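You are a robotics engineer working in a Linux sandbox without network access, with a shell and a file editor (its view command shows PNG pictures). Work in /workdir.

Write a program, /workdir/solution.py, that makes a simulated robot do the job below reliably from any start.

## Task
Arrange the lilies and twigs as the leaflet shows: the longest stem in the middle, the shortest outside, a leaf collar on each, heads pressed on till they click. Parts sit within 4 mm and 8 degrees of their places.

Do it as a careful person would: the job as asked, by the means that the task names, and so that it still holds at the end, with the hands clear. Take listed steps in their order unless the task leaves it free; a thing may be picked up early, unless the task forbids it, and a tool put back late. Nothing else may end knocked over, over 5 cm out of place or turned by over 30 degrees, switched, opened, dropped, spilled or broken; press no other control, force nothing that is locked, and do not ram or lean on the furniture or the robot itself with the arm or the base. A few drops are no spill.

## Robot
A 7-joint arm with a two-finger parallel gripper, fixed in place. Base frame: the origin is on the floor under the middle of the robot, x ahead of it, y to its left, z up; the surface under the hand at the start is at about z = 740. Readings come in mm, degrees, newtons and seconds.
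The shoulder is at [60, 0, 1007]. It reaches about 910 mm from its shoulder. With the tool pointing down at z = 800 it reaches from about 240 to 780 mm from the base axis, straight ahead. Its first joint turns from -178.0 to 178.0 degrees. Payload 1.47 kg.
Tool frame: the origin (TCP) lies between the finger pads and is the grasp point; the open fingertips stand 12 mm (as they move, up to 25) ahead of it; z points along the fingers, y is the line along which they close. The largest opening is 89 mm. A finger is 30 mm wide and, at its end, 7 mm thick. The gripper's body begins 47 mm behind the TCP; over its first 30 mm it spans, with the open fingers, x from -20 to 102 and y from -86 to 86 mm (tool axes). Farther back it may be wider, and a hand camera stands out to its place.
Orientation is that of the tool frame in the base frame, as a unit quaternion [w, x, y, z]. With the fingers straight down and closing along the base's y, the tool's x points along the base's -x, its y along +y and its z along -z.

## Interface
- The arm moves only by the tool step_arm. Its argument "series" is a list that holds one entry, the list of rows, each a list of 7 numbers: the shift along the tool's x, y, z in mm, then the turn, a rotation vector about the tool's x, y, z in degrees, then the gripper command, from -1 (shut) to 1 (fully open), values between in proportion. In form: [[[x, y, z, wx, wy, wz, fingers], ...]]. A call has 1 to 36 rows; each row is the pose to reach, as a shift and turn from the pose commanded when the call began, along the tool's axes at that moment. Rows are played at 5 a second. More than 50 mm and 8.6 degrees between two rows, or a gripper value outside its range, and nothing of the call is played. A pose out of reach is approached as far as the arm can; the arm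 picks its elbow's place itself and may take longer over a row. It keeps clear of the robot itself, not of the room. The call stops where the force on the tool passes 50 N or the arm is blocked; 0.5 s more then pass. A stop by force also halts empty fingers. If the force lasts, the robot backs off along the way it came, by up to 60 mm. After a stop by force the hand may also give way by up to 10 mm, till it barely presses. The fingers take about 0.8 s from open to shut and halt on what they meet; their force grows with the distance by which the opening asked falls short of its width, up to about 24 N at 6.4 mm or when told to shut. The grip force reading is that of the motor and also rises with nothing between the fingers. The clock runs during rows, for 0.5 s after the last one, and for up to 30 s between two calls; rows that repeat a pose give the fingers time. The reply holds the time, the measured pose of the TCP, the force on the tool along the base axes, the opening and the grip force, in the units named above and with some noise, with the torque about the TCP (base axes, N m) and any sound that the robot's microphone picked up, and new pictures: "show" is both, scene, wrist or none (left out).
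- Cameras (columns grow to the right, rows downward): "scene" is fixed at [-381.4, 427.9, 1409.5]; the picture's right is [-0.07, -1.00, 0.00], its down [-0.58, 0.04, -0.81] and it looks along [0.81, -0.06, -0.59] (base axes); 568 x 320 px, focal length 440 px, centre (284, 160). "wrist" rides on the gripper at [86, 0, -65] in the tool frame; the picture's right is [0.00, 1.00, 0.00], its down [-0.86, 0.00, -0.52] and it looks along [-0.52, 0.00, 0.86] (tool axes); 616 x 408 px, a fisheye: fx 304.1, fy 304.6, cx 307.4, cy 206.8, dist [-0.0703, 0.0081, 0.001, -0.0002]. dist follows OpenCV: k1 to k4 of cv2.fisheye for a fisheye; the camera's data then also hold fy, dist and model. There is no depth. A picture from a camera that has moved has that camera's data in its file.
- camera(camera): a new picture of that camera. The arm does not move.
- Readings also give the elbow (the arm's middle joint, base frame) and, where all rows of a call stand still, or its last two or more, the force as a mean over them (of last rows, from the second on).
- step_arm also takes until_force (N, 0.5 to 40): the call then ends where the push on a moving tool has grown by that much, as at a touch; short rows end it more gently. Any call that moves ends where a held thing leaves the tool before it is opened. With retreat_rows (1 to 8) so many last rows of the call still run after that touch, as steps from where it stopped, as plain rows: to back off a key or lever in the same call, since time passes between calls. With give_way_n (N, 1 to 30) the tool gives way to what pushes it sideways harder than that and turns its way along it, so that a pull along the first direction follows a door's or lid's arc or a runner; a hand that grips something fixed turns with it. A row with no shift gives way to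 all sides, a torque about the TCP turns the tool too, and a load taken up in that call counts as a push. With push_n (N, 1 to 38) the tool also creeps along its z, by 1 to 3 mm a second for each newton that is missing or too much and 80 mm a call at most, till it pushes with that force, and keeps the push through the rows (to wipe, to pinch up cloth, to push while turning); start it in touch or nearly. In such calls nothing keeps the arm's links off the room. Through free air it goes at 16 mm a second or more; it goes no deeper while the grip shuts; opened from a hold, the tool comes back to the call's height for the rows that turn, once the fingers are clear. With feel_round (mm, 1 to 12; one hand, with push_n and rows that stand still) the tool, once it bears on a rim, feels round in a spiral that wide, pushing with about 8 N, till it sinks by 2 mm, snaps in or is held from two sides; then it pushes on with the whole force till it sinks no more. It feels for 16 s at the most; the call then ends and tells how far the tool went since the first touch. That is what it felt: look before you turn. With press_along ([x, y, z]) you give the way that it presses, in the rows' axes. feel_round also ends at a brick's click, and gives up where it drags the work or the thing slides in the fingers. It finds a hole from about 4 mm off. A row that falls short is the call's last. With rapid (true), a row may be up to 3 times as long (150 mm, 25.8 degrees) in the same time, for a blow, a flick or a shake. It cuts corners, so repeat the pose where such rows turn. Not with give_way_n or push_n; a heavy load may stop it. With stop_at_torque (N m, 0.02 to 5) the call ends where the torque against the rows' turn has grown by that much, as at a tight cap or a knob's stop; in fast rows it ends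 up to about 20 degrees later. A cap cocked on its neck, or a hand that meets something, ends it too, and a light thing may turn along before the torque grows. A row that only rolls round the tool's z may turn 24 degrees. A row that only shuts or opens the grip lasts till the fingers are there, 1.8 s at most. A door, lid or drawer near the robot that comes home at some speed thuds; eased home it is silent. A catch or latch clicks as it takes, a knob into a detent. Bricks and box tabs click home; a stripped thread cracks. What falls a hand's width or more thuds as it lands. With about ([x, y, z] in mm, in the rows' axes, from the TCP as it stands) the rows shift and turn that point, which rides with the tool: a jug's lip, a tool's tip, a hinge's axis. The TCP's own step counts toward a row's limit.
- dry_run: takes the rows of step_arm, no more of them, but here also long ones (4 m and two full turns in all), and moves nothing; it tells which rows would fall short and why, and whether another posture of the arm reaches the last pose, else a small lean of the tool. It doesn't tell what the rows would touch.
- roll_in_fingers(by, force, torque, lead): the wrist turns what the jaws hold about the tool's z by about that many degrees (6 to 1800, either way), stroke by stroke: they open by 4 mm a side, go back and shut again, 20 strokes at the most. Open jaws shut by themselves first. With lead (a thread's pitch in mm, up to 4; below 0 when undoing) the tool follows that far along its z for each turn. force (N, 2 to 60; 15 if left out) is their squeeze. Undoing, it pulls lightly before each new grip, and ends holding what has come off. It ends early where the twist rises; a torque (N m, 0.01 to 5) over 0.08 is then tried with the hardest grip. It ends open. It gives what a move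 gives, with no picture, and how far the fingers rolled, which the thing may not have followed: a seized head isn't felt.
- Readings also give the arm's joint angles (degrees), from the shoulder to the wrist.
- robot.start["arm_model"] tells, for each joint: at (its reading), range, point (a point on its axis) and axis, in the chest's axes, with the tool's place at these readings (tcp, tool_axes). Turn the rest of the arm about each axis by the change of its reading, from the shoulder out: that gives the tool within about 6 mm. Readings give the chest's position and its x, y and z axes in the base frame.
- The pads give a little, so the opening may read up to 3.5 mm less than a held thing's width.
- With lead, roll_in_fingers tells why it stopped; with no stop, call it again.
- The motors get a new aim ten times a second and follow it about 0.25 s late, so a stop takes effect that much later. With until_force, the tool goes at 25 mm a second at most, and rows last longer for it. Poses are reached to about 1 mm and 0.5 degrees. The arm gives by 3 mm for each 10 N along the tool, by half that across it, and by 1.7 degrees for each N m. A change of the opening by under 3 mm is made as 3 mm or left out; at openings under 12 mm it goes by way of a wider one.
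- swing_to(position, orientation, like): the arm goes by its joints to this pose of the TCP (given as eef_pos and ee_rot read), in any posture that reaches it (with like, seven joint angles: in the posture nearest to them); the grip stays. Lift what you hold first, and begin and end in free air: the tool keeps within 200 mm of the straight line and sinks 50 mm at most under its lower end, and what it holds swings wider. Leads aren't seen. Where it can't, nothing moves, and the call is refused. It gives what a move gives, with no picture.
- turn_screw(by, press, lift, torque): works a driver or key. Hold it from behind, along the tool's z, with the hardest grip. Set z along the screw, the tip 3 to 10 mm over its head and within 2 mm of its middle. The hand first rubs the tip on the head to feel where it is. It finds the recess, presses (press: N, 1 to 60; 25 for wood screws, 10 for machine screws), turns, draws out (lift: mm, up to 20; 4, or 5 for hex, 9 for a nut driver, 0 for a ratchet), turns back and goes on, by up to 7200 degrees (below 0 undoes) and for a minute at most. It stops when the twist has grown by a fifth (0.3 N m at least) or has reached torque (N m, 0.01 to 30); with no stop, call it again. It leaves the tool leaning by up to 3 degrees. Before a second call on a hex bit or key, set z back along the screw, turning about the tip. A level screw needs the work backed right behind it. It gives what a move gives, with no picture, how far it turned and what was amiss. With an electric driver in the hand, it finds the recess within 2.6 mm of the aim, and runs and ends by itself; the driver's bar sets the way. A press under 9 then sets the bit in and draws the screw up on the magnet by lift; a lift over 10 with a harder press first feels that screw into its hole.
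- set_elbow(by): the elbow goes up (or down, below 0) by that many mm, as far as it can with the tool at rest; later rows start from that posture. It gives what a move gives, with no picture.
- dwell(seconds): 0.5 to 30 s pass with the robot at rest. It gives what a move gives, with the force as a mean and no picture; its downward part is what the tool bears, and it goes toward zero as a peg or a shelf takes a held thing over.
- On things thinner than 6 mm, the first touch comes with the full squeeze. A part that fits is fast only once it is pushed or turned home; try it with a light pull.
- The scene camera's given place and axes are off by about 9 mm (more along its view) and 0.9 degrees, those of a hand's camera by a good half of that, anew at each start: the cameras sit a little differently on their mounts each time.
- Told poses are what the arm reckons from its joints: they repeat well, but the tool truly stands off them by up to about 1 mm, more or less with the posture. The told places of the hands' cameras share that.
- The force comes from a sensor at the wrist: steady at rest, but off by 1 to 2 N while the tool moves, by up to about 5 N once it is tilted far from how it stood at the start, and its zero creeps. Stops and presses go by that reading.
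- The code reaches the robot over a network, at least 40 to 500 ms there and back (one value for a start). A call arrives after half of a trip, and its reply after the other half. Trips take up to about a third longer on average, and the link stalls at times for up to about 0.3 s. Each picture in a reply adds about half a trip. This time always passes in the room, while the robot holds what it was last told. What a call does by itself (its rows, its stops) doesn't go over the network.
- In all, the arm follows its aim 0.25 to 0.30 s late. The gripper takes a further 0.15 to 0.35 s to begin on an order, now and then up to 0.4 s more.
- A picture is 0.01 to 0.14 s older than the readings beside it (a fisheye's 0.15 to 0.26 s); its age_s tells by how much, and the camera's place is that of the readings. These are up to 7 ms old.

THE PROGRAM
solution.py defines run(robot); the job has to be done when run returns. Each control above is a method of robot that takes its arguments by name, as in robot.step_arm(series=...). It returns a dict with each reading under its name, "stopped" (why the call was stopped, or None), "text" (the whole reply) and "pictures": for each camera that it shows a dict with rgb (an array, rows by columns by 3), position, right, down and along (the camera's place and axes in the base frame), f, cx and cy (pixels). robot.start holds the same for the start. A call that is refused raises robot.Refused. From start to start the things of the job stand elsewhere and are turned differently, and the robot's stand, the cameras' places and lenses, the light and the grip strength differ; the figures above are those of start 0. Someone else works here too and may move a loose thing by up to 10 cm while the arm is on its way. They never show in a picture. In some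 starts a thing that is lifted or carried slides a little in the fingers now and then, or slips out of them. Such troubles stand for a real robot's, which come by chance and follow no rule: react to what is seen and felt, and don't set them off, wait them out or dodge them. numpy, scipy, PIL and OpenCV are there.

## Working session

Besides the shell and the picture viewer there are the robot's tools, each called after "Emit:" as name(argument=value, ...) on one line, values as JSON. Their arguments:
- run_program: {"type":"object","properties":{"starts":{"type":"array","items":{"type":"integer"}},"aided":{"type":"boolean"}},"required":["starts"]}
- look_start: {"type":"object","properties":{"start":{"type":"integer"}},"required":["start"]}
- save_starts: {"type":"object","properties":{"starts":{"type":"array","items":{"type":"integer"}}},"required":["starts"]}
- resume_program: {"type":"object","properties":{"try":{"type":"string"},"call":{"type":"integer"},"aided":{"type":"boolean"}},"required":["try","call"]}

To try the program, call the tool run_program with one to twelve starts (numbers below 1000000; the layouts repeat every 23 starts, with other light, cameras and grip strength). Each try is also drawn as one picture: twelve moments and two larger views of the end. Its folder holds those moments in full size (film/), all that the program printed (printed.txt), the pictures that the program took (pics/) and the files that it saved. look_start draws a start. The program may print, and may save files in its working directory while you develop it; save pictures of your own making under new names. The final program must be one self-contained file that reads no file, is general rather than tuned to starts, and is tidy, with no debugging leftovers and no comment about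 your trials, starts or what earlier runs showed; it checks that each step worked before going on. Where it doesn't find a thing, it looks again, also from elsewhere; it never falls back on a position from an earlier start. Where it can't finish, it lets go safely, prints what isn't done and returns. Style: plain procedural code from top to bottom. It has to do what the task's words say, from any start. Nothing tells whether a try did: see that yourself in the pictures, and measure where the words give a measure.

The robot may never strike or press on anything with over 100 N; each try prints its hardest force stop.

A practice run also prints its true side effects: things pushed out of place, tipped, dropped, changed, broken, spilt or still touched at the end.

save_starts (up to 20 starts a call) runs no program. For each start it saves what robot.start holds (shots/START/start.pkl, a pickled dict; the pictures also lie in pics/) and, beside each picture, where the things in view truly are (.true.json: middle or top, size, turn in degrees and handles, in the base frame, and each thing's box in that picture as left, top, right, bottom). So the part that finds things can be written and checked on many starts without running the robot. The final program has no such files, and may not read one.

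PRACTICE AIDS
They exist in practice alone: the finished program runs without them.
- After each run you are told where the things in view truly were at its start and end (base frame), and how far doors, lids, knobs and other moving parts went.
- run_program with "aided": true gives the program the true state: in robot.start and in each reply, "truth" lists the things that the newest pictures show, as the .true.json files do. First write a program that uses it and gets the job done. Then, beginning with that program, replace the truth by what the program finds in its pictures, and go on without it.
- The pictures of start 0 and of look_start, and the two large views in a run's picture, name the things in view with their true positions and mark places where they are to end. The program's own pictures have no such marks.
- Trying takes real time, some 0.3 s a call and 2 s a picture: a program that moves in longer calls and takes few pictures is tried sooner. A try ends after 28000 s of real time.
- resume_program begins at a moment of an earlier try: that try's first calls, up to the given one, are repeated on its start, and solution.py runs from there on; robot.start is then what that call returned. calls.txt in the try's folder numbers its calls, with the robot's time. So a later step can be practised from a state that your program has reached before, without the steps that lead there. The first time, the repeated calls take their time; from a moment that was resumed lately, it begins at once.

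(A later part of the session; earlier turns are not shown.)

```bash
cd /workdir && cat src/p2.py src/p3.py
```

```text
# ---------------------------------------------------------------- pictures

def chroma(rgb):
    """Log ratios of red and of blue to green, and the brightness."""
    light = cv2.GaussianBlur(rgb.astype(np.float32), (0, 0), 0.6) + 5
    red, green, blue = np.moveaxis(np.log(light), -1, 0)
    return red - green, blue - green, light.mean(-1)


def colour_cast(pictures):
    """How the camera tints white, judged by the blue table top, the bluest large thing in view."""
    u, v, light = np.hstack([np.array(chroma(picture["rgb"]))[:, :250:3, 60:-60:3].reshape(3, -1)
                             for picture in pictures])
    u, v = u[light > 50], v[light > 50]
    top = v - u > np.percentile(v - u, 75)
    return np.median(u[top]) + 0.12, np.median(v[top]) - 0.13


def matte(rgb, core):
    """A map of pure pixels, widened by the share that the mixed pixels round them have of it."""
    weight = cv2.GaussianBlur(core ** 2, (0, 0), 1.3)[..., None] + 1e-4
    pure = cv2.GaussianBlur(rgb * core[..., None] ** 2, (0, 0), 1.3) / weight
    near = cv2.dilate(core, cv2.getStructuringElement(cv2.MORPH_ELLIPSE, (5, 5)))
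    off = norm(rgb - pure, axis=-1) * (near > 0.05)
    return np.maximum(core, ramp(near, 0.2, 0.7) * ramp(off / (cv2.dilate(off, np.ones((5, 5))) + 1), 0.8, 0.1))


def colour_maps(rgb, cast):
    """For each colour class, how much each pixel belongs to it."""
    u, v, light = chroma(rgb)
    u, v, rgb = u - cast[0], v - cast[1], rgb.astype(np.float32)
    warm = u - v
    around = cv2.morphologyEx(light, cv2.MORPH_CLOSE, np.ones((27, 27)))
    maps = np.empty((10,) + u.shape, np.float32)
    maps[TABLE] = ramp(-warm, 0.05, 0.15) * ramp(u, -0.3, -0.23)
    maps[THING] = 1 - maps[TABLE]
    near_green = cv2.dilate(ramp(np.minimum(-u, -v), 0.03, 0.14), np.ones((5, 5)))
    maps[GREEN] = ramp(-1.5 * u - v, 0.12, 0.5) * near_green
    maps[PLANT] = matte(rgb, ramp(np.minimum(0.07 - u, -0.16 - v), 0, 0.12))
    maps[WHITE] = (ramp(warm, -0.19, -0.08) * ramp(warm, 0.32, 0.17) * ramp(v, -0.3, -0.18)
                   * ramp(light / np.median(light), 0.35, 0.55))
    maps[YELLOW] = matte(rgb, ramp(-v, 0.45, 0.65) * ramp(u, -0.15, 0))
    maps[BRASS] = ramp(-v, 0.22, 0.45) * ramp(u, -0.08, 0.04)
    maps[WOOD] = ramp(warm, 0.04, 0.22) * ramp(v, -0.65, -0.5) * ramp(u, -0.05, 0.03)
    maps[BARK] = ramp(light / around, 0.85, 0.55) * ramp(u, -0.08, 0.04)
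    maps[LIGHT] = ramp(light / np.median(light), 0.3, 1.6)
    return maps


def to_pixels(lens, points):
    """Pixel columns and rows of points given in the camera's frame."""
    x, y, z = np.moveaxis(np.asarray(points, np.float32), -1, 0)
    r = np.hypot(x, y) + 1e-6
    angle = np.minimum(np.arctan2(r, z), 1.5)
    k, a2 = [float(c) for c in lens["dist"]], angle * angle
    scale = angle * (1 + a2 * (k[0] + a2 * (k[1] + a2 * (k[2] + a2 * k[3])))) / r
    return (float(lens["f"]) * x * scale + float(lens["cx"]),
            float(lens["fy"]) * y * scale + float(lens["cy"]))


def to_rays(lens, pixels):
    """Directions of the fisheye's pixels in the camera's frame."""
    flat = (pixels - [lens["cx"], lens["cy"]]) / [lens["f"], lens["fy"]]
    bent = angle = norm(flat, axis=1)
    for _ in range(10):
        angle = bent / np.polyval([*lens["dist"][::-1], 1], angle * angle)
    return np.column_stack([unit(flat) * np.sin(angle)[:, None], np.cos(angle)])


def told_eye(picture):
    axes = np.column_stack([picture["right"], picture["down"], picture["along"]])
    return pose_of(picture["position"], Rotation.from_matrix(axes).as_matrix())


def eye_of(view):
    return view.told @ S.mount


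def blank_out(view, hulls):
    """The view with the convex hulls of these point sets (base frame) marked as unknown."""
    mask = np.zeros(view.maps.shape[1:], np.uint8)
    for points in hulls:
        pixels = np.stack(to_pixels(view.lens, apply(inv(eye_of(view)), points)), -1)
        cv2.fillConvexPoly(mask, cv2.convexHull(np.round(pixels).astype(np.int32)), 1)
    hidden = cv2.dilate(mask, np.ones((5, 5))) > 0
    return Record(**{**vars(view), "maps": np.where(hidden, np.float32(np.nan), view.maps)})


def hand_view(picture, gap):
    """A picture of the hand's camera, with its rim and the hand itself marked as unknown."""
    maps = colour_maps(picture["rgb"], S.cast)
    row, column = np.indices(maps.shape[1:])
    rim = np.hypot(column - picture["cx"], row - picture["cy"]) > 0.48 * maps.shape[2]
    maps[:, rim] = maps[:, [0, -1]] = np.nan
    view = Record(lens=picture, told=told_eye(picture), maps=maps)
    view.tool = view.told @ inv(S.camera)
    low, high = hand_boxes(gap)
    return blank_out(view, [apply(view.tool, box_points(a, b))
                            for a, b in zip(low[:-CAMERA_BOXES], high[:-CAMERA_BOXES])])


def sample(view, points, colours):
    """How much the view shows these colours at points (m, n, 3) of the camera's frame."""
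    count, height, width = view.maps.shape
    column, row = to_pixels(view.lens, points)
    row = np.clip(row, 0, height - 1) + np.float32(height) * np.asarray(colours, np.float32)
    stack = view.maps.reshape(count * height, width)
    return np.vstack([cv2.remap(stack, column[k:k + 30000], row[k:k + 30000], cv2.INTER_LINEAR,
                                borderValue=np.nan) for k in range(0, len(row), 30000)])


def seen_colour(views, points, colours, unseen=0.0):
    """The mean over the views, nearer ones counting more, at points (m, n, 3) of the base frame."""
    total = weight = 0
    for view in views:
        local = apply(inv(eye_of(view)).astype(np.float32), points.astype(np.float32))
        value = sample(view, local, colours)
        near = np.where(np.isnan(value), 0, (400 / norm(local, axis=-1)) ** 3)
        total, weight = total + near * np.nan_to_num(value), weight + near
    return (total + 0.02 * unseen) / (weight + 0.02)


def calibrate(pictures):
    """How the hand's camera truly sits, from features that several of its pictures share."""
    sift, matcher = cv2.SIFT_create(contrastThreshold=0.02), cv2.BFMatcher()
    features = []
    for picture in pictures:
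        keys, codes = sift.detectAndCompute(cv2.cvtColor(picture["rgb"], cv2.COLOR_RGB2GRAY), None)
        features.append((np.array([key.pt for key in keys]) - 0.25, codes))
    told, matches = np.array([told_eye(picture) for picture in pictures]), []
    for i, j in zip(*np.triu_indices(len(pictures), 1)):
        for best, second in matcher.knnMatch(features[i][1], features[j][1], k=2):
            a, b = features[i][0][best.queryIdx], features[j][0][best.trainIdx]
            if best.distance < 0.7 * second.distance and norm(a - b) > 5:
                matches.append((i, j, *a, *b))
    matches = np.array(matches)
    first, second = matches[:, :2].astype(int).T
    rays = to_rays(pictures[0], matches[:, 2:4]), to_rays(pictures[0], matches[:, 4:])

    def misses(error):
        eyes = told @ shift(*error[:3]) @ turn(*error[3:])
        a, b = [np.einsum("nij,nj->ni", eyes[k, :3, :3], r) for k, r in zip((first, second), rays)]
        base = eyes[second, :3, 3] - eyes[first, :3, 3]
        na, nb = np.cross(base, a), np.cross(base, b)
        miss = pictures[0]["f"] * (na * b).sum(1) / np.sqrt((na ** 2 + nb ** 2).sum(1) + 1e-6)
        return np.r_[miss, error / [50, 50, 50, 5, 5, 5]]

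    error = np.zeros(6)
    for scale in (3, 1, 0.3):
        error = least_squares(misses, error, loss="cauchy", f_scale=scale).x
    return shift(*error[:3]) @ turn(*error[3:])


# ---------------------------------------------------------------- fitting shapes to pictures

def tube_outline(tube, eye):
    """Points on the outline of a body of revolution seen from the eye, and their normals."""
    frame, h0, r0, h1, r1, colour, ends = tube
    x, y, z = apply(inv(frame), [eye])[0]
    reach, slope = np.hypot(x, y) + 1e-6, (r1 - r0) / (h1 - h0)
    share = np.linspace(0.06, 0.94, max(2, int(np.sqrt(h1 - h0) * 1.3)))
    h, r = np.tile(h0 + share * (h1 - h0), 2), np.tile(r0 + share * (r1 - r0), 2)
    graze = np.degrees(np.arccos(np.clip((r + slope * (z - h)) / reach, -1, 1)))
    angle, lift = graze * np.repeat([1, -1], len(share)), np.full(len(h), -slope)
    for end in ends:
        he, re, sign = (h1, r1, 1) if end else (h0, r0, -1)
        half = np.linspace(-70, 70, 7) + (180 if (z - he) * sign > 0 else 0)
        h, r = np.r_[h, np.full(7, he)], np.r_[r, np.full(7, re)]
        angle, lift = np.r_[angle, half], np.r_[lift, sign * np.abs(cos(half))]
    angle = angle + np.degrees(np.arctan2(y, x))
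    return (apply(frame, vectors(r * cos(angle), r * sin(angle), h)),
            vectors(cos(angle), sin(angle), lift) @ frame[:3, :3].T, colour)


def own_colours(shape, eye, points):
    """The colour that the shape itself shows at these points, seen from the eye; TABLE beside it."""
    sight = shape.middle * UP - eye
    across = np.linalg.svd(sight[None])[2][1:].T

    def pixels(p):
        flat = (p - eye) @ across * (sight @ sight / ((p - eye) @ sight))[:, None]
        return np.clip(np.round(3 * flat + 160), 0, 319).astype(np.int32)

    canvas = np.full((320, 320), TABLE, np.uint8)
    corners = np.split(pixels(np.vstack([patch for patch, _ in shape.patches])),
                       np.cumsum([len(patch) for patch, _ in shape.patches]))
    for k in np.argsort(-norm([patch.mean(0) - eye for patch, _ in shape.patches], axis=1)):
        cv2.fillConvexPoly(canvas, cv2.convexHull(corners[k]), shape.patches[k][1])
    return canvas.T[tuple(pixels(points).T)]


def outline(shape, eye, band=None):
    """Pairs of points just inside and just outside the shape's outline, seen from the eye.

    Gives the inner and outer points, their colours, and which of them lie on the round body."""
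    pieces = [tube_outline(tube, eye) for tube in shape.tubes]
    on_body = sum(len(piece[0]) for piece in pieces) if hasattr(shape, "balls") else 0
    pieces += shape.rims
    if hasattr(shape, "sides"):
        edge, out, colour = shape.sides
        far = ((eye - edge) * out).sum(1, keepdims=True) < 0
        pieces.append((edge + far * shape.size[2] * UP, out, colour))
    if hasattr(shape, "buds"):
        buds = shape.buds[(unit(eye - shape.buds) * unit(shape.buds * [1, 1, 0])).sum(1) > -0.1]
        for out in (UP, -UP, unit(np.cross(buds, UP)), unit(np.cross(UP, buds))):
            pieces.append((buds + out * [2.6, 2.6, 4.8], out + 0 * buds, WHITE))
    points, out = [np.vstack([piece[k] for piece in pieces]) for k in (0, 1)]
    colours = np.concatenate([np.full(len(piece[0]), piece[2]) for piece in pieces])
    sight = unit(points - eye)
    out = unit(out - sight * (out * sight).sum(1, keepdims=True))
    fine = np.minimum(norm(points - eye, axis=1, keepdims=True) / 250, shape.band)
    bands = [band] if band else [fine, shape.band]
    offsets, points = np.vstack([out * b for b in bands]), np.vstack([points] * len(bands))
    pairs = (points - offsets, points + offsets, np.tile(colours, len(bands)),
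             np.tile(np.arange(len(colours)) < on_body, len(bands)))
    if not hasattr(shape, "patches"):
        return pairs
    inside, outside = own_colours(shape, eye, np.vstack(pairs[:2])).reshape(2, -1)
    return [values[(inside == pairs[2]) & (outside == TABLE)] for values in pairs]


def contrast(shape, view, poses, unspun, about, band=None):
    """For each pose, how well the outline parts the colours, pair by pair; NaN where unseen."""
    to_eye = inv(eye_of(view))
    inner, outer, colours, on_body = outline(shape, inv(to_eye @ about)[:3, 3], band)
    result = np.empty((len(poses), len(colours)), np.float32)
    for chosen, frames in ((on_body, unspun), (~on_body, poses)):
        if chosen.any():
            frames = (to_eye @ frames).astype(np.float32)
            a, b = [sample(view, apply(frames, p[chosen].astype(np.float32)), colours[chosen])
                    for p in (inner, outer)]
            result[:, chosen] = a - 0.85 * b
    return result


def match(shape, pose, views):
    """How well the shape shows at this pose, from 0 to 1, and the share of it that is in view."""
    values = np.concatenate([[np.nan]] + [contrast(shape, view, pose[None], pose[None], pose)[0]
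                                          for view in views])
    seen = ~np.isnan(values)
    return values[seen].sum() / (seen.sum() + 1), seen.mean()


def fit(shape, pose, views, spread, rounds=16, band=None, pivot=None, trust=0.0005):
    """The pose nearby at which the shape fits the views best, by an evolving cloud of trials.

    spread gives the uncertainty along and about the pivot's x, y and z; zero holds that fixed."""
    random, spread = np.random.default_rng(0), np.array(spread, float)
    pivot = shift(z=shape.middle) if pivot is None else pivot
    mean, cover = np.zeros(6), np.eye(6)
    rank = np.log(20.5) - np.log(np.arange(1, 21))
    rank /= rank.sum()

    def poses_at(steps):
        x, y, z, a, b, c = (steps * spread).T
        unspun = pose @ pivot @ shift(x, y, z) @ turn(a, b) @ inv(pivot)
        return unspun @ turn(z=c), unspun

    for _ in range(rounds):
        steps = mean + random.standard_normal((120, 6)) @ np.linalg.cholesky(cover).T
        steps[0] = mean
        poses, unspun = poses_at(steps)
        unspun = unspun @ turn(z=mean[5] * spread[5])
        values = np.hstack([contrast(shape, view, poses, unspun, poses[0], band) for view in views])
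        usual = np.nansum(values) / (np.isfinite(values).sum() + 1)
        score = np.nansum(values - usual, 1) / (np.isfinite(values[0]).sum() + 10)
        score -= trust * (steps ** 2).sum(1)
        best = steps[np.argsort(-score)[:20]] - mean
        cover = 0.3 * cover + 0.7 * (best.T * rank) @ best + 1e-6 * np.eye(6)
        mean = mean + rank @ best
    return poses_at(mean)[0]


def best_views(views, point, count):
    """The views that show the point, the nearest first."""
    shown = [(norm(eye_of(view)[:3, 3] - point), k) for k, view in enumerate(views)
             if not np.isnan(sample(view, apply(inv(eye_of(view)), [[point]]), [TABLE])[0, 0])]
    return [views[k] for _, k in sorted(shown)[:count]]


# ---------------------------------------------------------------- the hand and what is in its way

FULL_GAP = 88.8
CAMERA_BOXES = 3


def fingertip(gap):
    """How far the fingertips stand ahead of the TCP at this opening."""
    return np.interp(gap, [0, 20, 40, 56, 70, 80, 88.8], [24.4, 24.1, 22.5, 20.3, 17.3, 14.3, 11])


def hand_boxes(gap):
    """The low and high corners of boxes that fill the hand; the camera's boxes come last."""
    tip, side = fingertip(gap), gap / 2
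    finger = [(-15, side, tip - 15, 15, side + 6.5, tip),
              (-15, side, tip - 37, 15, side + 11.5, tip - 15),
              (-15, side + 2, tip - 52, 15, side + 20, tip - 36),
              (-16, 8, -47, 16, min(side + 34, 70), tip - 48),
              (-16, 8, -80, 16, min(side + 48, 86), -40)]
    boxes = finger + [(x0, -y1, z0, x1, -y0, z1) for x0, y0, z0, x1, y1, z1 in finger]
    boxes += [(-20, -50, -85, 20, 50, -47), (-42, -50, -150, 38, 50, -85),
              (76, -13, -86, 103, 13, -58), (55, -10, -112, 92, 10, -80),
              (30, -10, -140, 68, 10, -100)]
    boxes = np.array(boxes, np.float32)
    return boxes[:, :3], boxes[:, 3:]


def box_points(low, high):
    """The corners of a box and the middles of its edges and faces."""
    return vectors(*combinations(*np.linspace(low, high, 3).T))


def moved_balls(pose, balls, grow=0.0):
    return np.column_stack([apply(pose, balls[:, :3]), balls[:, 3] + grow])


@cache
def fixture_balls(name):
    """Spheres along a fixture's upper edges and in its pegs or sockets."""
    x0, y0, x1, y1 = FOOTPRINTS[name]
    top = HEIGHTS[name] - 2
    corners = vectors([x0, x1, x1, x0, x0], [y0, y0, y1, y1, y0], top)
    if name == "leaflet":
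        corners = vectors([x0, x0, x1, x1], [0, 0.6 * top, 0.6 * top, 0], [0, top, top, 0])
    edges = np.vstack([np.linspace(a, b, int(norm(b - a) / 10))
                       for a, b in zip(corners, corners[1:])])
    balls = [np.column_stack([edges, np.full(len(edges), 2)])]
    if name == "board":
        balls.append(np.column_stack([PEGS, np.full(len(PEGS), 4.5)]))
    if name == "stand":
        balls += [moved_balls(socket, balls_along([(8, 8.5), (21, 8.5)])) for socket in SOCKETS]
    return np.vstack(balls)


def obstacles(target=None):
    """Spheres for all that stands on the table, with a margin round all but the target."""
    balls = [moved_balls(pose, fixture_balls(name)) for name, pose in S.fixtures.items()]
    balls += [moved_balls(place_of(part), SHAPES[part.kind].balls, 1.5)
              for part in S.parts if part is not target]
    return np.vstack([np.zeros((0, 4))] + balls)


def solid_distance(points):
    """About how far the points are from the table, the fixtures' bodies and the walls."""
    distance = np.minimum(points[..., 2] - S.floor, depth_in(S.outline, points, walls_only=True))
    for name, pose in S.fixtures.items():
        x, y, z = np.moveaxis(apply(inv(pose).astype(points.dtype), points), -1, 0)
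        x0, y0, x1, y1 = FOOTPRINTS[name]
        front = (0.6 * z - y) / 1.17 - 5 if name == "leaflet" else y0 - y
        beside = np.maximum(np.maximum(x0 - x, x - x1), np.maximum(front, y - y1)) - 1.5
        distance = np.minimum(distance, np.maximum(beside, z - HEIGHTS[name]))
    return distance


def ball_distance(poses, gap, balls):
    """For each pose of the tool, how far the hand is from the nearest of the spheres."""
    local = apply(inv(poses), balls[:, :3]).astype(np.float32)
    low, high = hand_boxes(gap)
    pose, ball = np.nonzero((np.abs(local - [30, 0, -62]) < [125, 135, 140]).all(-1))
    outside = np.abs(local[pose, ball][:, None] - (low + high) / 2) - (high - low) / 2
    distance = np.full(len(poses), 45.0)
    np.minimum.at(distance, pose, norm(np.maximum(outside, 0), axis=-1).min(1) - balls[ball, 3])
    return distance


def spheres_distance(centres, radii, balls):
    """For each set of spheres (m, n, 3), how far it is from the solids and from other spheres."""
    distance = solid_distance(centres) - radii
    if len(balls):
        reach, nearest = cKDTree(balls[:, :3]).query(centres)
        distance = np.minimum(distance, reach - balls[nearest, 3] - radii)
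    return distance.min(-1)


def hand_distance(poses, gap):
    """For each pose of the tool, how far the hand is from the solids."""
    points = np.vstack([box_points(*box) for box in zip(*hand_boxes(gap))]).astype(np.float32)
    return solid_distance(apply(poses.astype(np.float32), points)).min(-1)


def load_distance(poses, load, balls):
    """For each pose of the tool, how far the part in it is from everything else."""
    held = moved_balls(load.in_hand, SHAPES[load.kind].balls)
    return spheres_distance(apply(poses, held[:, :3]), held[:, 3], balls)


def clearance(poses, gap=None):
    """For each pose of the tool, how far the hand and what it holds are from everything else."""
    balls, gap = obstacles(), S.gap if gap is None else gap
    distance = np.minimum(ball_distance(poses, gap, balls), hand_distance(poses, gap))
    return np.minimum(distance, load_distance(poses, S.load, balls)) if S.load else distance


def line(a, b, pitch=8):
    """Poses close together on the straight way from a to b."""
    distance, angle = apart(a, b)
    return between(a, b, np.linspace(0, 1, int((distance + 3 * angle) / pitch) + 2))


# ---------------------------------------------------------------- the arm's postures

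def arm_model(start):
    model = start["arm_model"]
    chest = pose_of(start["chest position"], np.transpose(start["chest axes"]))
    axes = unit(np.array(model["axis"]) @ chest[:3, :3].T)
    tool = chest @ pose_of(model["tcp"], np.transpose(model["tool_axes"]))
    tool[:3, :3] = Rotation.from_matrix(tool[:3, :3]).as_matrix()
    return Record(at=np.array(model["at"]), limits=np.transpose(model["range"]), axes=axes,
                  points=apply(chest, model["point"]), tool=tool,
                  crosses=np.cross(np.eye(3), axes[:, None]))


def forward(joints):
    """For postures (n, 7): the tool's poses, and a point on each joint's axis and its direction."""
    angles = (joints - S.arm.at)[..., None, None]
    spins = np.eye(3) + sin(angles) * S.arm.crosses + (1 - cos(angles)) * (S.arm.crosses @ S.arm.crosses)
    spin, offset, points, axes = np.eye(3)[None], np.zeros((len(joints), 3)), [], []
    for k, point in enumerate(S.arm.points):
        points.append(spin @ point + offset)
        spin = spin @ spins[:, k]
        axes.append(spin @ S.arm.axes[k])
        offset = points[-1] - spin @ point
    return pose_of(offset, spin) @ S.arm.tool, np.stack(points, 1), np.stack(axes, 1)


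def reach_left(poses):
    """How much farther from the shoulder the wrist could go, at these poses of the tool."""
    shoulder, elbow, wrist = S.arm.points[[1, 3, 5]]
    x, y, z = apply(inv(poses), [shoulder])[:, 0].T
    wx, wy, wz = apply(inv(S.arm.tool), [wrist])[0]
    span = norm(elbow - shoulder) + norm(wrist - elbow)
    return span - 3 - np.hypot(np.hypot(x, y) - np.hypot(wx, wy), z - wz)


def solve(poses, joints, rounds, margin=7):
    """The postures near the given ones that reach the poses, and whether each does."""
    low, high = S.arm.limits + [[margin], [-margin]]
    joints = np.broadcast_to(joints, (len(poses), 7))
    for _ in range(rounds):
        tools, points, axes = forward(joints)
        error = np.hstack([poses[:, :3, 3] - tools[:, :3, 3], 200 * np.radians(
            rotation_vector(poses[:, :3, :3] @ tools[:, :3, :3].transpose(0, 2, 1)))])
        effect = np.concatenate([np.cross(axes, tools[:, None, :3, 3] - points), 200 * axes], 2)
        for _ in range(2):
            change = (effect @ np.linalg.solve(effect.transpose(0, 2, 1) @ effect + 100 * np.eye(6),
                                               error[..., None]))[..., 0]
            stuck = ((joints <= low) & (change < 0)) | ((joints >= high) & (change > 0))
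            effect = effect * ~stuck[..., None]
        change = np.degrees(change)
        change *= np.minimum(1, 25 / (np.abs(change).max(1, keepdims=True) + 1e-9))
        joints = np.clip(joints + change, low, high)
    return joints, norm(error, axis=1) < 0.5


def arm_distance(joints):
    """For each posture, how far the arm's links are from everything on the table."""
    tools, points, _ = forward(joints)
    flange, back = points[:, 6], tools[:, :3, 2]
    knots = np.stack([flange - 25 * back, flange - 97 * back, points[:, 5], points[:, 3]], 1)
    centres = np.concatenate([np.linspace(knots[:, k], knots[:, k + 1], count, axis=1)
                              for k, count in enumerate((3, 3, 9))], 1)
    return spheres_distance(centres, np.repeat([46, 52, 60], [3, 3, 9]), obstacles())


def strain(joints):
    """How awkward postures are: twisted, stretched, folded back or near a joint's limit."""
    margin = np.minimum(joints - S.arm.limits[0], S.arm.limits[1] - joints)
    elbow = joints[:, 3]
    return (np.abs(joints) @ [0, 0, 0.2, 0, 0.1, 0, 0.03] + 2.5 * np.maximum(0, 28 - margin).sum(1)
            + 2 * np.maximum(0, -38 - joints[:, 1]) + 1.5 * np.abs(elbow - np.clip(elbow, 50, 135)))


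def best_postures(stops):
    """For each series of poses (m, k, 4, 4): a posture at its first pose from which the others are
    reached in turn, and its cost; the cost is infinite where there is none."""
    twist, wrist = combinations([0, -45, 45], np.arange(4))
    seeds = np.zeros((len(stops), len(twist), 7)) + [0, 10, 0, 85, 0, 0, 0]
    seeds[..., 0] = bearing(stops[:, :1, :3, 3].reshape(-1, 1, 3) - S.arm.points[0]) - 0.5 * twist
    seeds[..., 2], seeds[..., 4:6] = twist, np.array([(0, 75), (80, 70), (-80, 70), (0, -10)])[wrist]
    seeds, stops = seeds.reshape(-1, 7), np.repeat(stops, len(twist), 0)
    seeds[:, 6] = bearing((inv(forward(seeds)[0]) @ stops[:, 0])[:, :3, 0])
    first, reached = solve(stops[:, 0], seeds, 25)
    cost, joints = np.where(reached, 0.0, np.inf), first.copy()
    for k in range(stops.shape[1]):
        live = np.isfinite(cost)
        if live.any():
            after, reached = solve(stops[live, k], joints[live], 8)
            fine = reached & (np.abs(after - joints[live]).max(1) < 45) & (arm_distance(after) > 5)
            cost[live] = np.maximum(cost[live], np.where(fine, strain(after), np.inf))
            joints[live] = after
    best = cost.reshape(-1, len(twist)).argmin(1) + np.arange(0, len(cost), len(twist))
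    return first[best], cost[best]
```

```bash
cd /workdir && cat src/p4.py
```

```text
# ---------------------------------------------------------------- finding things

GOOD_MATCH = {"collar": 0.52, **dict.fromkeys(HEADS, 0.42), **dict.fromkeys(RODS, 0.38)}
FAIR_MATCH, POOR_MATCH = 0.32, 0.19


def level_grid(centre, radius, pitch, height):
    steps = np.arange(-radius, radius + 1, pitch)
    return vectors(centre[0] + steps[None], centre[1] + steps[:, None], height)


def in_rectangle(points, rectangle, margin=0):
    x0, y0, x1, y1 = np.add(rectangle, [-margin, -margin, margin, margin])
    x, y = points[..., 0], points[..., 1]
    return (x > x0) & (x < x1) & (y > y0) & (y < y1)


def over_fixture(name, points, margin=0):
    return in_rectangle(apply(inv(S.fixtures[name]), points), FOOTPRINTS[name], margin)


def depth_in(polygon, points, walls_only=False):
    """How far inside a convex polygon the points lie, seen from above.

    Only edges that the robot stands well inside of can have a wall along them."""
    inward = unit((np.roll(polygon, -1, 0) - polygon)[:, ::-1] * [-1, 1])
    base = -(inward * polygon).sum(1)
    chosen = base > (300 if walls_only else -np.inf)
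    return (points[..., :2] @ inward[chosen].T + base[chosen]).min(-1, initial=1000)


def hull_of(points):
    hull = cv2.convexHull(np.ascontiguousarray(points[:, :2], np.float32))
    return cv2.approxPolyDP(hull, 8, True)[:, 0].astype(float)


def find_table(views):
    """The outline of the table top."""
    grid = level_grid((400, 0), 1200, 10, S.table)
    top = (seen_colour(views, grid, TABLE) > 0.7) & (norm(grid[..., :2], axis=-1) > 170)
    top = cv2.morphologyEx(top.astype(np.uint8), cv2.MORPH_OPEN, np.ones((3, 3)))
    count, labels = cv2.connectedComponents(cv2.dilate(top, np.ones((11, 11))))
    if count < 2:
        raise Trouble("the table was not seen")
    return hull_of(grid[(labels == np.bincount(labels[top > 0]).argmax()) & (top > 0)])


def support_height(points, margin=0):
    """The height of what lies under these points."""
    height = np.full(points.shape[:-1], float(S.table))
    for name in set(S.fixtures) - {"leaflet"}:
        height[over_fixture(name, points, margin)] = S.table + HEIGHTS[name]
    return height


def find_fixture(name, views, centre, radius):
    """The pose of the board, the rack, the stand or the leaflet, or None."""
    colour, rise, box = {"board": (WOOD, 12, FOOTPRINTS[name]), "rack": (WOOD, 30, FOOTPRINTS[name]),
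                         "stand": (THING, 30, FOOTPRINTS[name]),
                         "leaflet": (THING, 0, (-210, 0, 210, 70))}[name]
    grid = level_grid(centre, radius + 240, 6, S.table + rise)
    shown = seen_colour(views, grid, colour, unseen=0.4) - 0.4
    shown[depth_in(S.outline, grid) < 10] = -0.2
    for other in set(S.fixtures) - {name}:
        shown[over_fixture(other, grid, 8)] = -0.2
    cells, best = level_grid((0, 0), 240, 6, 0), (-np.inf, None)
    for yaw in range(0, 360 if name == "leaflet" else 180, 5):
        local = apply(turn(z=-yaw), cells)
        inside = in_rectangle(local, box)
        band = in_rectangle(local, box, 24) & ~inside
        if name == "leaflet":
            band &= local[..., 1] < box[3]
        score = cv2.filter2D(shown, -1, inside / inside.sum() - band / band.sum())[40:-40, 40:-40]
        if score.max() > best[0]:
            x, y, _ = grid[40:-40, 40:-40].reshape(-1, 3)[score.argmax()]
            best = score.max(), shift(x, y, S.table) @ turn(z=yaw)
    views = best_views(views, best[1][:3, 3], 6)
    if not views:
        return None
    poses = [fit(SHAPES[name], best[1] @ turn(z=flip), views, (5, 5, 0, 0, 0, 2))
             for flip in ((0, 180) if name in ("stand", "board") else (0,))]
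    scores = np.array([match(SHAPES[name], pose, views)[0] for pose in poses])
    if scores.max() < 0.4:
        return None
    if name == "board":
        pegs = PEGS[:, None] + vectors(*combinations([-2, 0, 2], [-2, 0, 2], [-2]))
        scores = [np.median(seen_colour(views, apply(pose, pegs), BARK).max(1)) for pose in poses]
    return poses[np.argmax(scores)]


def place_of(part):
    """The pose of a part; one that is in place rides with the stand."""
    return part.pose if part.step is None else S.fixtures["stand"] @ part.pose


def middle_of(part):
    return point_of(place_of(part), z=SHAPES[part.kind].middle)


def hull_points(kind, pose):
    balls = SHAPES[kind].balls
    return apply(pose, (balls[:, None, :3] + balls[:, None, 3:] * np.vstack(
        [np.eye(3), -np.eye(3)])).reshape(-1, 3))


def without(views, parts):
    """The views with these parts marked as unknown."""
    return [blank_out(view, [hull_points(part.kind, place_of(part)) for part in parts])
            for view in views]


def pieces_of(kind, pose):
    """Convex point sets that together cover a part closely, each with its colour."""
    if kind in RODS:
        return [(hull_points(kind, pose), BARK if kind == "twig" else GREEN)]
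    return [(apply(pose, patch), GREEN if colour == PLANT else colour)
            for patch, colour in SHAPES[kind].patches]


def unconfused(views, part):
    """The views with what of other parts hides this one, or has its colour, marked as unknown."""
    colours, middle = {colour for _, colour in pieces_of(part.kind, np.eye(4))}, middle_of(part)
    pieces = [piece for other in all_but(part) for piece in pieces_of(other.kind, place_of(other))]

    def confusing(eye):
        return [points for points, colour in pieces if apply(inv(eye), points)[:, 2].min() > 0 and (
            colour in colours or norm(points - eye[:3, 3], axis=1).min() < norm(middle - eye[:3, 3]))]

    return [blank_out(view, confusing(eye_of(view))) for view in views]


def all_but(part):
    return [other for other in S.parts if other is not part]


def can_rest(kind, pose):
    """Whether a part could lie like this: on something, and not sunk into it."""
    balls = moved_balls(pose, SHAPES[kind].balls)
    height = (balls[:, 2] - balls[:, 3] - support_height(balls[:, :3])).min()
    standing = shape_at(kind, pose) is not SHAPES[kind]
    return standing or -8 < height < (100 if over_fixture("stand", balls[:, :3], 30).any() else 20)


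def refit(kind, pose, views, spread=3.0, lean=6.0):
    """The pose of a part that is roughly known, and how well it matches there."""
    shape, slide, trust = shape_at(kind, pose), 1, 0.0005
    if shape is not SHAPES[kind] and over_fixture("rack", pose[None, :3, 3])[0]:
        x, y, _ = point_of(pose, z=shape.middle + 15)
        pose = shift(x, y, S.table + HEIGHTS["rack"] - RACK_DEPTH) @ turn(z=bearing(pose[:3, 0]))
        slide, lean = 0, 0.6
    elif kind in RODS:
        lean /= 3
    if spread > 1.5:
        spin = 0 if kind in RODS else 12
        pose = fit(shape, pose, views, (spread, spread, spread * slide, lean, lean, spin), 7, band=3)
        spread, lean = 1.5, lean / 2 if slide else lean
    if kind == "twig":
        pose = max(pose @ turn(z=np.arange(0, 360, 15)), key=lambda p: match(shape, p, views)[0])
    spin = 0 if kind in STEM_LENGTH else 8
    pose = fit(shape, pose, views, (spread, spread, spread * slide, lean, lean, spin), 12,
               trust=trust if slide else 0.003)
    return pose, match(shape, pose, views)[0]


def resting_axes(kind, upright):
    """The ways in which a part may be turned where it rests."""
    if kind in RODS and upright:
        return np.eye(4)[None]
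    if kind in RODS:
        yaw, tilt = combinations(np.arange(0, 360, 5), [78, 90, 102])
        return turn(z=yaw) @ turn(y=tilt)
    if kind == "collar" and upright:
        return turn(z=np.arange(0, 180, 15))
    if kind == "collar":
        yaw, roll, tilt = combinations(np.arange(0, 360, 20), [-18, 0, 18], [85, 160])
        return turn(z=yaw) @ turn(y=roll) @ turn(x=tilt)
    yaw, tilt = combinations(np.arange(0, 360, 15), [60, 76])
    axes = np.vstack([turn(z=yaw) @ turn(y=tilt), turn(x=[0, 180])])
    return np.vstack([axes, axes @ turn(z=30)])


def identify(kind, upright, colour, spot, views):
    """The best pose for a part of this kind that shows this colour at this spot, and its match."""
    shape, steps = shape_at(kind, resting_axes(kind, upright)[0]), np.arange(-2, 3)
    if kind in RODS:
        along = [RACK_DEPTH + 35] if upright else np.arange(0, 2 * shape.middle, 5)
        offsets = shift(*combinations([-2, 0, 2], [-2, 0, 2], along))
    elif colour == GREEN:
        offsets = shift(*combinations(2.5 * steps, 2.5 * steps, 8 + 2.5 * steps))
    else:
        offsets = shift(*combinations(4 * steps, 4 * steps, 44 + 4 * steps))
    trials = []
    for rest in pose_of(spot) @ resting_axes(kind, upright):
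        poses = rest @ inv(offsets)
        about = poses[len(poses) // 2]
        score = sum(np.nansum(contrast(shape, view, poses, poses, about, 2.5) - 0.25, 1)
                    for view in views[:4])
        trials.append((score.max(), poses[score.argmax()]))
    trials.sort(key=lambda trial: -trial[0])
    return max((refit(kind, pose, views) for _, pose in trials[:2]), key=lambda result: result[1])


def stem_kind(spot, views):
    """Which of the stems stands at this spot over the rack, by the height at which green ends."""
    def step_at_top(kind):
        top = S.table + HEIGHTS["rack"] - RACK_DEPTH + STEM_LENGTH[kind]
        points = vectors(spot[0], spot[1], top + np.array([[-15, -10, -5, 7, 11, 15]]))
        return sum(np.nan_to_num(sample(view, apply(inv(eye_of(view)), points), [GREEN] * 6)
                                 @ [1, 1, 1, -1, -1, -1])[0] for view in views)
    return max(STEM_LENGTH, key=step_at_top)


def loose_parts(kind):
    return [part for part in S.parts if part.step is None and part.kind == kind]


def lose(part):
    S.parts.remove(part)
    S.last_seen.append((part.kind, middle_of(part)))


def missing(kind):
    known = S.parts + [S.load] * bool(S.load)
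    return sum(step[0] == kind for step in STEPS) - sum(part.kind == kind for part in known)


# What is searched for, the plainest first: kinds, upright, colour, heights, and the blob's size.
SEARCHES = [(("twig",), True, BARK, (12, 25, 35, 52, 68), 1.5),
            (tuple(STEM_LENGTH), True, GREEN, (12, 25, 35, 45, 58), 1.5),
            (("yellow",), False, YELLOW, (18, 30, 46), 10), (("white",), False, WHITE, (18, 30, 46), 10),
            (("collar",), True, GREEN, (8,), 3), (("white",), False, GREEN, (8,), 3),
            (("collar",), False, GREEN, (8,), 3),
            (("twig",), False, BARK, (5,), 1.5),
            *[((kind,), False, GREEN, (4,), 1.5) for kind in STEM_LENGTH]]


def blobs(views, grid, wanted, colour, rises, size):
    """How much a blob of this colour and size stands out over each cell, and at what height."""
    shown = np.zeros(grid.shape[:2] + (len(rises),), np.float32)
    cells = cv2.dilate(wanted.astype(np.uint8), np.ones((25, 25))) > 0
    shown[cells] = seen_colour(views, grid[cells][:, None] + np.outer(rises, UP), colour)
    if colour in (WHITE, YELLOW):
        shown = cv2.morphologyEx(shown, cv2.MORPH_CLOSE, np.ones((7, 7)))
    shown = cv2.GaussianBlur(shown, (0, 0), size / 3) - cv2.GaussianBlur(shown, (0, 0), 8 + size / 3)
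    shown = shown.reshape(grid.shape[:2] + (-1,)) * wanted[..., None]
    if colour in (WHITE, YELLOW):
        return shown.max(-1), np.array(rises)[shown.argmax(-1)]
    return shown.mean(-1), np.full(wanted.shape, rises[len(rises) // 2])


def find_parts(views, centre, radius):
    """Searches the views round this place for all parts whose whereabouts are not known."""
    grid = level_grid(centre, radius + 40, 3, 0)
    grid[..., 2] = support_height(grid)
    wanted = (depth_in(S.outline, grid) > -10) & (norm((grid - centre)[..., :2], axis=-1) < radius)
    wanted &= ~over_fixture("leaflet", grid) & (norm(grid[..., :2], axis=-1) < 980)
    views, doubtful = without(views, S.parts), []
    for kinds, upright, colour, rises, size in SEARCHES:
        cells = wanted & over_fixture("rack", grid) if upright and kinds[0] in RODS else wanted
        if not any(map(missing, kinds)) or not cells.any():
            continue
        shown, height = blobs(views, grid, cells, colour, rises, size)
        failures = 0
        while any(map(missing, kinds)) and shown.max() > 0.25 and failures < 6:
            cell = np.unravel_index(shown.argmax(), shown.shape)
            spot = grid[cell] + height[cell] * UP
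            shown[norm(grid - grid[cell], axis=-1) < 10 + 2 * size] = 0
            near = best_views(views, spot, 5)
            if not near or seen_colour(views, spot + size * np.eye(3)[None], colour).max() < 0.3:
                continue
            kind = stem_kind(spot, best_views(views, spot, 8)) if len(kinds) > 1 else kinds[0]
            pose, score = identify(kind, upright, colour, spot, near)
            log('  found', kind, upright, spot, '%.2f' % score, pose[:3, 2])  #D
            score *= can_rest(kind, pose) and match(shape_at(kind, pose), pose, near)[1] > 0.25
            part = Record(kind=kind, pose=pose, step=None, failures=0, tried=[], score=score)
            if score > GOOD_MATCH[kind] and missing(kind):
                S.parts.append(part)
                views = without(views, [part])
            else:
                doubtful.append(part)
                failures += 1
    for part in sorted(doubtful, key=lambda part: -part.score):
        score, seen = match(shape_at(part.kind, part.pose), part.pose, best_views(views, middle_of(part), 5))
        if missing(part.kind) and min(score, part.score) > FAIR_MATCH and seen > 0.3:
            S.parts.append(part)
            views = without(views, [part])
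```

```bash
cd /workdir && cat src/p5.py
```

```text
# ---------------------------------------------------------------- moving

def tool_pose():
    w, x, y, z = S.reading["ee_rot"]
    return pose_of(S.reading["eef_pos"], Rotation.from_quat([x, y, z, w]).as_matrix())


def posture():
    return np.array(S.reading["joint angles"], float)


def note(reply):
    """Takes in the readings of a reply, and notices when the fingers have lost their part."""
    S.reading, S.gap = reply, reply["finger_gap"]
    S.clicked |= any(line.startswith("heard") and ("snap" in line or "click" in line)
                     for line in reply["text"].splitlines())
    log_reply(reply)  #D
    if S.load and (S.gap < 0.7 * S.load.grasp.width - 2.5 or "left" in (reply["stopped"] or "")):
        kind, S.load = S.load.kind, None
        S.last_seen.append((kind, tool_pose()[:3, 3]))
        raise Trouble(f"the {NAMES[kind]} slipped out of the fingers")


def send(steps, **options):
    """Plays these steps, each a pose in the frame of the tool as it stands."""
    rows = np.column_stack([steps[:, :3, 3], rotation_vector(steps),
                            np.full(len(steps), 2 * S.order / FULL_GAP - 1)])
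    note(S.robot.step_arm(series=[rows.tolist()], **options))


def play(step, pace=30, rest=0, **options):
    """Moves straight on by this step, pace mm in each row, then rests for some rows."""
    distance, angle = apart(np.eye(4), step)
    count = min(int(max(distance, 5 * angle) / pace) + 1, 36 - rest)
    send(between(np.eye(4), step, np.minimum(np.arange(1, count + rest + 1) / count, 1)), **options)


def check_arrival(goal):
    if S.reading["stopped"] or apart(tool_pose(), goal)[0] > 8:
        raise Trouble("the arm did not get where it was sent")


def go(goal, pace=30, rest=1, **options):
    """Goes straight to the goal through free air."""
    play(inv(tool_pose()) @ goal, pace, rest, **options)
    check_arrival(goal)


def feel_toward(goal, force, pace=3):
    """Goes gently toward the goal; tells whether it got there without meeting anything."""
    play(inv(tool_pose()) @ goal, pace, until_force=force)
    return not S.reading["stopped"]


def set_fingers(gap):
    S.order = gap
    play(np.eye(4), rest=3)


def straight_way(poses, joints, margin):
    """The posture at the end of a way that is free and within reach, or None."""
    if clearance(poses).min() < margin:
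        return None
    for pose in poses[::-5][::-1]:
        after, reached = solve(pose[None], joints, 8, margin=0)
        if not reached[0] or np.abs(after[0] - joints).max() > 35:
            return None
        joints = after[0]
    return joints if arm_distance(joints[None])[0] > 3 else None


def exits(pose, joints):
    """Straight ways from a pose out into free air: their lengths, corners and last postures."""
    margin, ways = min(clearance(pose[None])[0] - 1.5, 5), []
    inward = -unit(pose[:3, 3] * [1, 1, 0])
    for back in (0, 50):
        corner = pose @ shift(z=-back)
        start = straight_way(line(pose, corner), joints, margin)
        for slant in (0, 0.7) if start is not None else ():
            here, reached = corner, start
            for rise in (0, 40, 90, 150, 220, 300):
                end = pose_of(rise * (UP + slant * inward)) @ corner
                here, reached = end, straight_way(line(here, end), reached, margin)
                if reached is None:
                    break
                if (rise or not slant) and clearance(end[None])[0] > 20:
                    ways.append((back + rise * (1 + slant), [corner] * bool(back) + [end], reached))
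    return ways


def swing_is_free(start, end):
    joints = np.linspace(start, end, int(np.abs(end - start).max() / 2.5) + 2)
    for sample_every in (6, 1):
        tools = forward(joints[::sample_every])[0]
        if (clearance(tools).min() < 15 or arm_distance(joints[::sample_every]).min() < 15
                or norm(tools[:, :2, 3], axis=1).min() < 190):
            return False
    return True


def swing(start, end):
    """Leads the tool along the arc that it makes when the joints turn evenly between two postures."""
    arc = forward(np.linspace(start, end, int(2 * np.abs(end - start).max()) + 2))[0]
    distance, angle = apart(arc[:-1], arc[1:])
    rows = np.cumsum(np.maximum(distance / 32, angle / 5.5)).astype(int)
    arc = arc[1:][np.diff(rows, append=-1) != 0]
    for piece in np.array_split(arc, len(arc) // 25 + 1):
        send(inv(tool_pose()) @ piece)
        check_arrival(piece[-1])


def route(goal, joints):
    """Rises as little as is needed, swings over and comes down at the goal, if there is a way."""
    ways_in = exits(goal, joints)
    pairs = sorted(((out, back) for out in exits(tool_pose(), posture()) for back in ways_in),
                   key=lambda pair: pair[0][0] + pair[1][0])
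    for (_, out, start), (_, back, end) in pairs[:150]:
        if swing_is_free(start, end):
            for pose in out:
                if apart(tool_pose(), pose)[0] > 1:
                    go(pose, rest=0)
            swing(start, end)
            for pose in [*back[-2::-1], goal]:
                if apart(tool_pose(), pose)[0] > 3:
                    go(pose, rest=0)
            return True
    return False


def rise_and_untwist(heading):
    """Goes high over the table and takes up a plain posture there; tells whether it could."""
    hub = turn(z=heading) @ shift(400, 0, S.table + 480) @ hand_axes(0, 0)
    (joints,), (cost,) = best_postures(hub[None, None])
    if np.isinf(cost) or not route(hub, joints):
        return False
    if np.abs(posture() - joints).max() > 30 and swing_is_free(posture(), joints):
        x, y, z, w = Rotation.from_matrix(hub[:3, :3]).as_quat().tolist()
        log('untwist', posture(), joints)  #D
        with suppress(S.robot.Refused):
            note(S.robot.swing_to(position=hub[:3, 3].tolist(), orientation=[w, x, y, z],
                                  like=joints.tolist()))
    return True


def travel(goal, joints):
    """Brings the tool to the goal in about this posture, clear of all that is known."""
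    here = tool_pose()
    distance, angle = apart(here, goal)
    if distance < 150 and angle < 45:
        margin = min(clearance(np.array([here, goal])).min() - 1.5, 5)
        if straight_way(line(here, goal), posture(), margin) is not None:
            return go(goal, rest=0) if distance + angle > 2 else None
    headings = bearing(np.array([here[:3, 3], unit(here[:3, 3]) + unit(goal[:3, 3]), goal[:3, 3]]))
    if abs(posture()[2]) > 60 and abs(posture()[2] - joints[2]) > 45 and not S.load:
        rise_and_untwist(headings[1])
    if not (route(goal, joints)
            or any(rise_and_untwist(heading) and route(goal, joints) for heading in headings)):
        raise Trouble("there is no free way to the next place")


def back_away():
    """Draws the hand back from whatever it is near."""
    here = tool_pose()
    ends = [here @ shift(z=-45), shift(z=45) @ here, shift(z=30) @ here @ shift(z=-30)]
    feel_toward(max(ends, key=lambda end: clearance(line(here, end)[1:]).clip(None, 8).mean()), 10, 5)


# ---------------------------------------------------------------- looking

def picture_at(pose):
    go(pose, rest=2, show="wrist")
    return S.reading["pictures"]["wrist"]


def look(pose):
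    view = hand_view(picture_at(pose), S.gap)
    log_view(view)  #D
    return view


def look_twice(pose, base=32):
    """Two views from round a pose, well apart across the line of sight if there is room."""
    margin, sight = min(clearance(pose[None])[0] - 1.5, 5), (pose @ S.camera)[:3, 2]
    views = []
    for x, y, back, rise in ((0, 1, 0, 0), (0, -1, 0, 0), (0, 1, 0, 1), (0, -1, 0, 1), (0, 1, 1, 0),
                             (0, -1, 1, 0), (0, 0, 0, 0), (-1, 0, 1, 0), (1, 0, 0, 0), (0, 0, 2, 0),
                             (0, 1, 0, 2), (0, -1, 0, 2), (0, 0, 0, 2), (0, 0, 0, 3), (0, 0, 3, 0)):
        trial = shift(z=30 * rise) @ pose @ shift(base * x, base * y, -30 * back)
        if views and norm(np.cross(trial[:3, 3] - views[0].tool[:3, 3], sight)) < 0.8 * base:
            continue
        ways = [line(tool_pose(), trial), np.vstack([line(tool_pose(), pose), line(pose, trial)])]
        for k, way in enumerate(ways):
            if straight_way(np.vstack([way, line(trial, pose)]), posture(), margin) is not None:
                if k:
                    go(pose, rest=0)
                views.append(look(trial))
                break
        if len(views) == 2:
            return views
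    return (views or [look(pose)]) + [look(pose)]


def facing(point, heading, tilt, distance):
    """The tool's poses from which the camera has the point in the middle of its picture."""
    sight = S.camera[:3, 3] + np.multiply.outer(distance, S.camera[:3, 2])
    return pose_of(point) @ hand_axes(heading, tilt) @ pose_of(-sight)


def visit(poses, costs):
    """Travels to the best of these poses that is free and within reach; None if there is none."""
    free = np.nonzero((clearance(poses) > 25) & (reach_left(poses) > 0))[0]
    free = free[np.argsort(costs[free])[:40]]
    if not len(free):
        return None
    joints, effort = best_postures(poses[free, None])
    for k in np.argsort(effort + costs[free])[:2]:
        if np.isfinite(effort[k]):
            try:
                travel(poses[free[k]], joints[k])
                return poses[free[k]]
            except Trouble:
                if S.reading["stopped"]:
                    raise
    return None


def look_around(point, distance, headings=(0,), tilt=20):
    """Pairs of views of a place, from about this far and from about these sides."""
    views = []
    for heading in headings:
        swerve, lean, farther = combinations([0, -25, 25, -50, 50], [0, -18, 18, 36], [0, 60, 130, 220])
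        pose = visit(facing(point, bearing(point) + heading + swerve, tilt + lean, distance + farther),
                     0.4 * np.abs(swerve) + 0.6 * np.abs(lean) + 0.3 * farther)
        if pose is not None:
            views += look_twice(pose, distance / 5)
    return views


def ring_pictures(offset):
    """Pictures looking down from two arcs over the table."""
    pictures = []
    for radius, pitch, inset, order in ((400, 34, 20, 1), (640, 24, 130, -1)):
        angles = np.arange(-120, 121, 5.0)
        angles = angles[depth_in(S.outline, radius * vectors(cos(angles), sin(angles), 0)) > inset]
        if not len(angles):
            continue
        angles = np.linspace(angles[0], angles[-1], int(np.ceil(np.ptp(angles) / pitch)) + 1)
        for angle in angles[::order] + offset * pitch:
            tilt = np.array([31, 20, 8, 42, 20])
            axes = hand_axes(angle, tilt) @ shift(*-S.camera[:3, 3])
            eyes = turn(z=angle) @ shift(radius - np.array([0, 0, 0, 0, 60]), 0, S.table + 450)
            pose = visit(pose_of(eyes[:, :3, 3]) @ axes, np.abs(tilt - 31.0) + [0, 0, 0, 0, 30])
            if pose is not None:
                pictures.append(picture_at(pose))
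    return pictures


def survey_views(pictures):
    """Views of these pictures, with the camera's tint and the table's outline judged from them."""
    S.cast = colour_cast(pictures)
    views = [hand_view(picture, S.gap) for picture in pictures]
    S.outline = find_table(views)
    return views


def find_fixtures(views):
    for name in FOOTPRINTS:
        pose = find_fixture(name, views, (500, 0), 800)
        if pose is not None:
            S.fixtures[name] = pose


def first_survey():
    """Learns the hand's camera, the table, the fixtures and the parts."""
    top = shift(z=max(0, S.table + 390 - tool_pose()[2, 3])) @ tool_pose()
    pictures = [picture_at(top @ turn(z=angle)) for angle in (0, 45, -45)]
    survey_views(pictures)
    for offset in (0, 0.4, -0.3):
        pictures += ring_pictures(offset)
        S.mount = calibrate(pictures)
        find_fixtures(survey_views(pictures))
        if len(S.fixtures) == len(FOOTPRINTS):
            break
    else:
        raise Trouble("the " + " and the ".join(set(FOOTPRINTS) - set(S.fixtures)) + " cannot be found")
    centre = S.fixtures["stand"][:3, 3]
    for heading, tilt in ((-70, 10), (0, 15), (70, 10)):
        swerve, distance = combinations([0, -20, 20], [390, 450, 520])
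        pose = visit(facing(centre, bearing(centre) + heading + swerve, tilt, distance),
                     np.abs(swerve) + 0.2 * distance)
        if pose is not None:
            pictures.append(picture_at(pose))
    S.mount = calibrate(pictures)
    views = survey_views(pictures)
    find_fixtures(views)
    find_parts(views, np.array([450, 0, 0]), 950)
    S.floor = S.table
    S.holes = np.array([inv(S.fixtures["rack"]) @ part.pose for part in S.parts
                        if shape_at(part.kind, part.pose) is not SHAPES[part.kind]]).reshape(-1, 4, 4)
    log_world()  #D


def shows(views, point):
    """The views that have the point near, in the picture and not behind a fixture."""
    return [view for view in best_views(views, point, len(views))
            if norm(eye_of(view)[:3, 3] - point) < 520
            and solid_distance(np.linspace(point + 10 * UP, eye_of(view)[:3, 3], 40)).min() > 0]


def is_gone(part, views):
    """Whether the views show plainly that the part is not where it was."""
    pose = place_of(part)
    shape = shape_at(part.kind, pose)
    views = shows(views, middle_of(part))[:4]
    if len(views) < 2 or max(match(shape, pose, [view])[0] for view in views) > 0.3:
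        return False
    views = without(views, all_but(part))
    return match(shape, pose, views)[1] > 0.45 and refit(part.kind, pose, views, 2, 4)[1] < 0.27


def check_fixtures(views):
    """Finds again any fixture that the views show to have been moved."""
    for name in ("stand", "rack", "board"):
        before = S.fixtures[name]
        near = shows(views, point_of(before, z=HEIGHTS[name]))
        score, seen = match(SHAPES[name], before, near)
        if seen < 0.4 or score > 0.22:
            continue
        log('fixture doubt', name, score, seen)  #D
        after = find_fixture(name, look_around(before[:3, 3], 430, (0, 50)), before[:3, 3], 150)
        if after is not None and apart(before, after)[0] > 4:
            carried = [part for part in S.parts if part.step is None
                       and over_fixture(name, middle_of(part)[None])[0]]
            for part in carried:
                part.pose = after @ inv(before) @ part.pose
            S.fixtures[name] = after
            raise Trouble(f"the {name} has been moved")


def review(views, centre, radius=170):
    """Brings what is known of the loose parts round a place up to date."""
    for part in [part for part in S.parts if part.step is None]:
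        distance = norm((middle_of(part) - centre)[:2])
        if distance < radius and is_gone(part, views):
            log('gone', part.kind, middle_of(part))  #D
            lose(part)
    if any(map(missing, NAMES)):
        find_parts(views, centre, radius + 40)


def search_last_seen():
    """Looks for the parts that were lost, round the places where that happened."""
    while S.last_seen:
        kind, (x, y, _) = S.last_seen.pop()
        point = np.array([x, y, S.table + 20])
        for distance, headings, radius in ((330, (0,), 200), (420, (-55, 55), 330)):
            if missing(kind):
                review(look_around(point, distance, headings), point, radius)


def search_table(kind):
    """Looks all over the table for a part of this kind."""
    offset = np.random.default_rng(int(S.reading["t"])).uniform(-0.4, 0.4)
    views = [hand_view(picture, S.gap) for picture in ring_pictures(offset)]
    review(views, np.array([450, 0, 0]), 950)
    if not loose_parts(kind):
        raise Trouble(f"no {NAMES[kind]} is to be seen")
```

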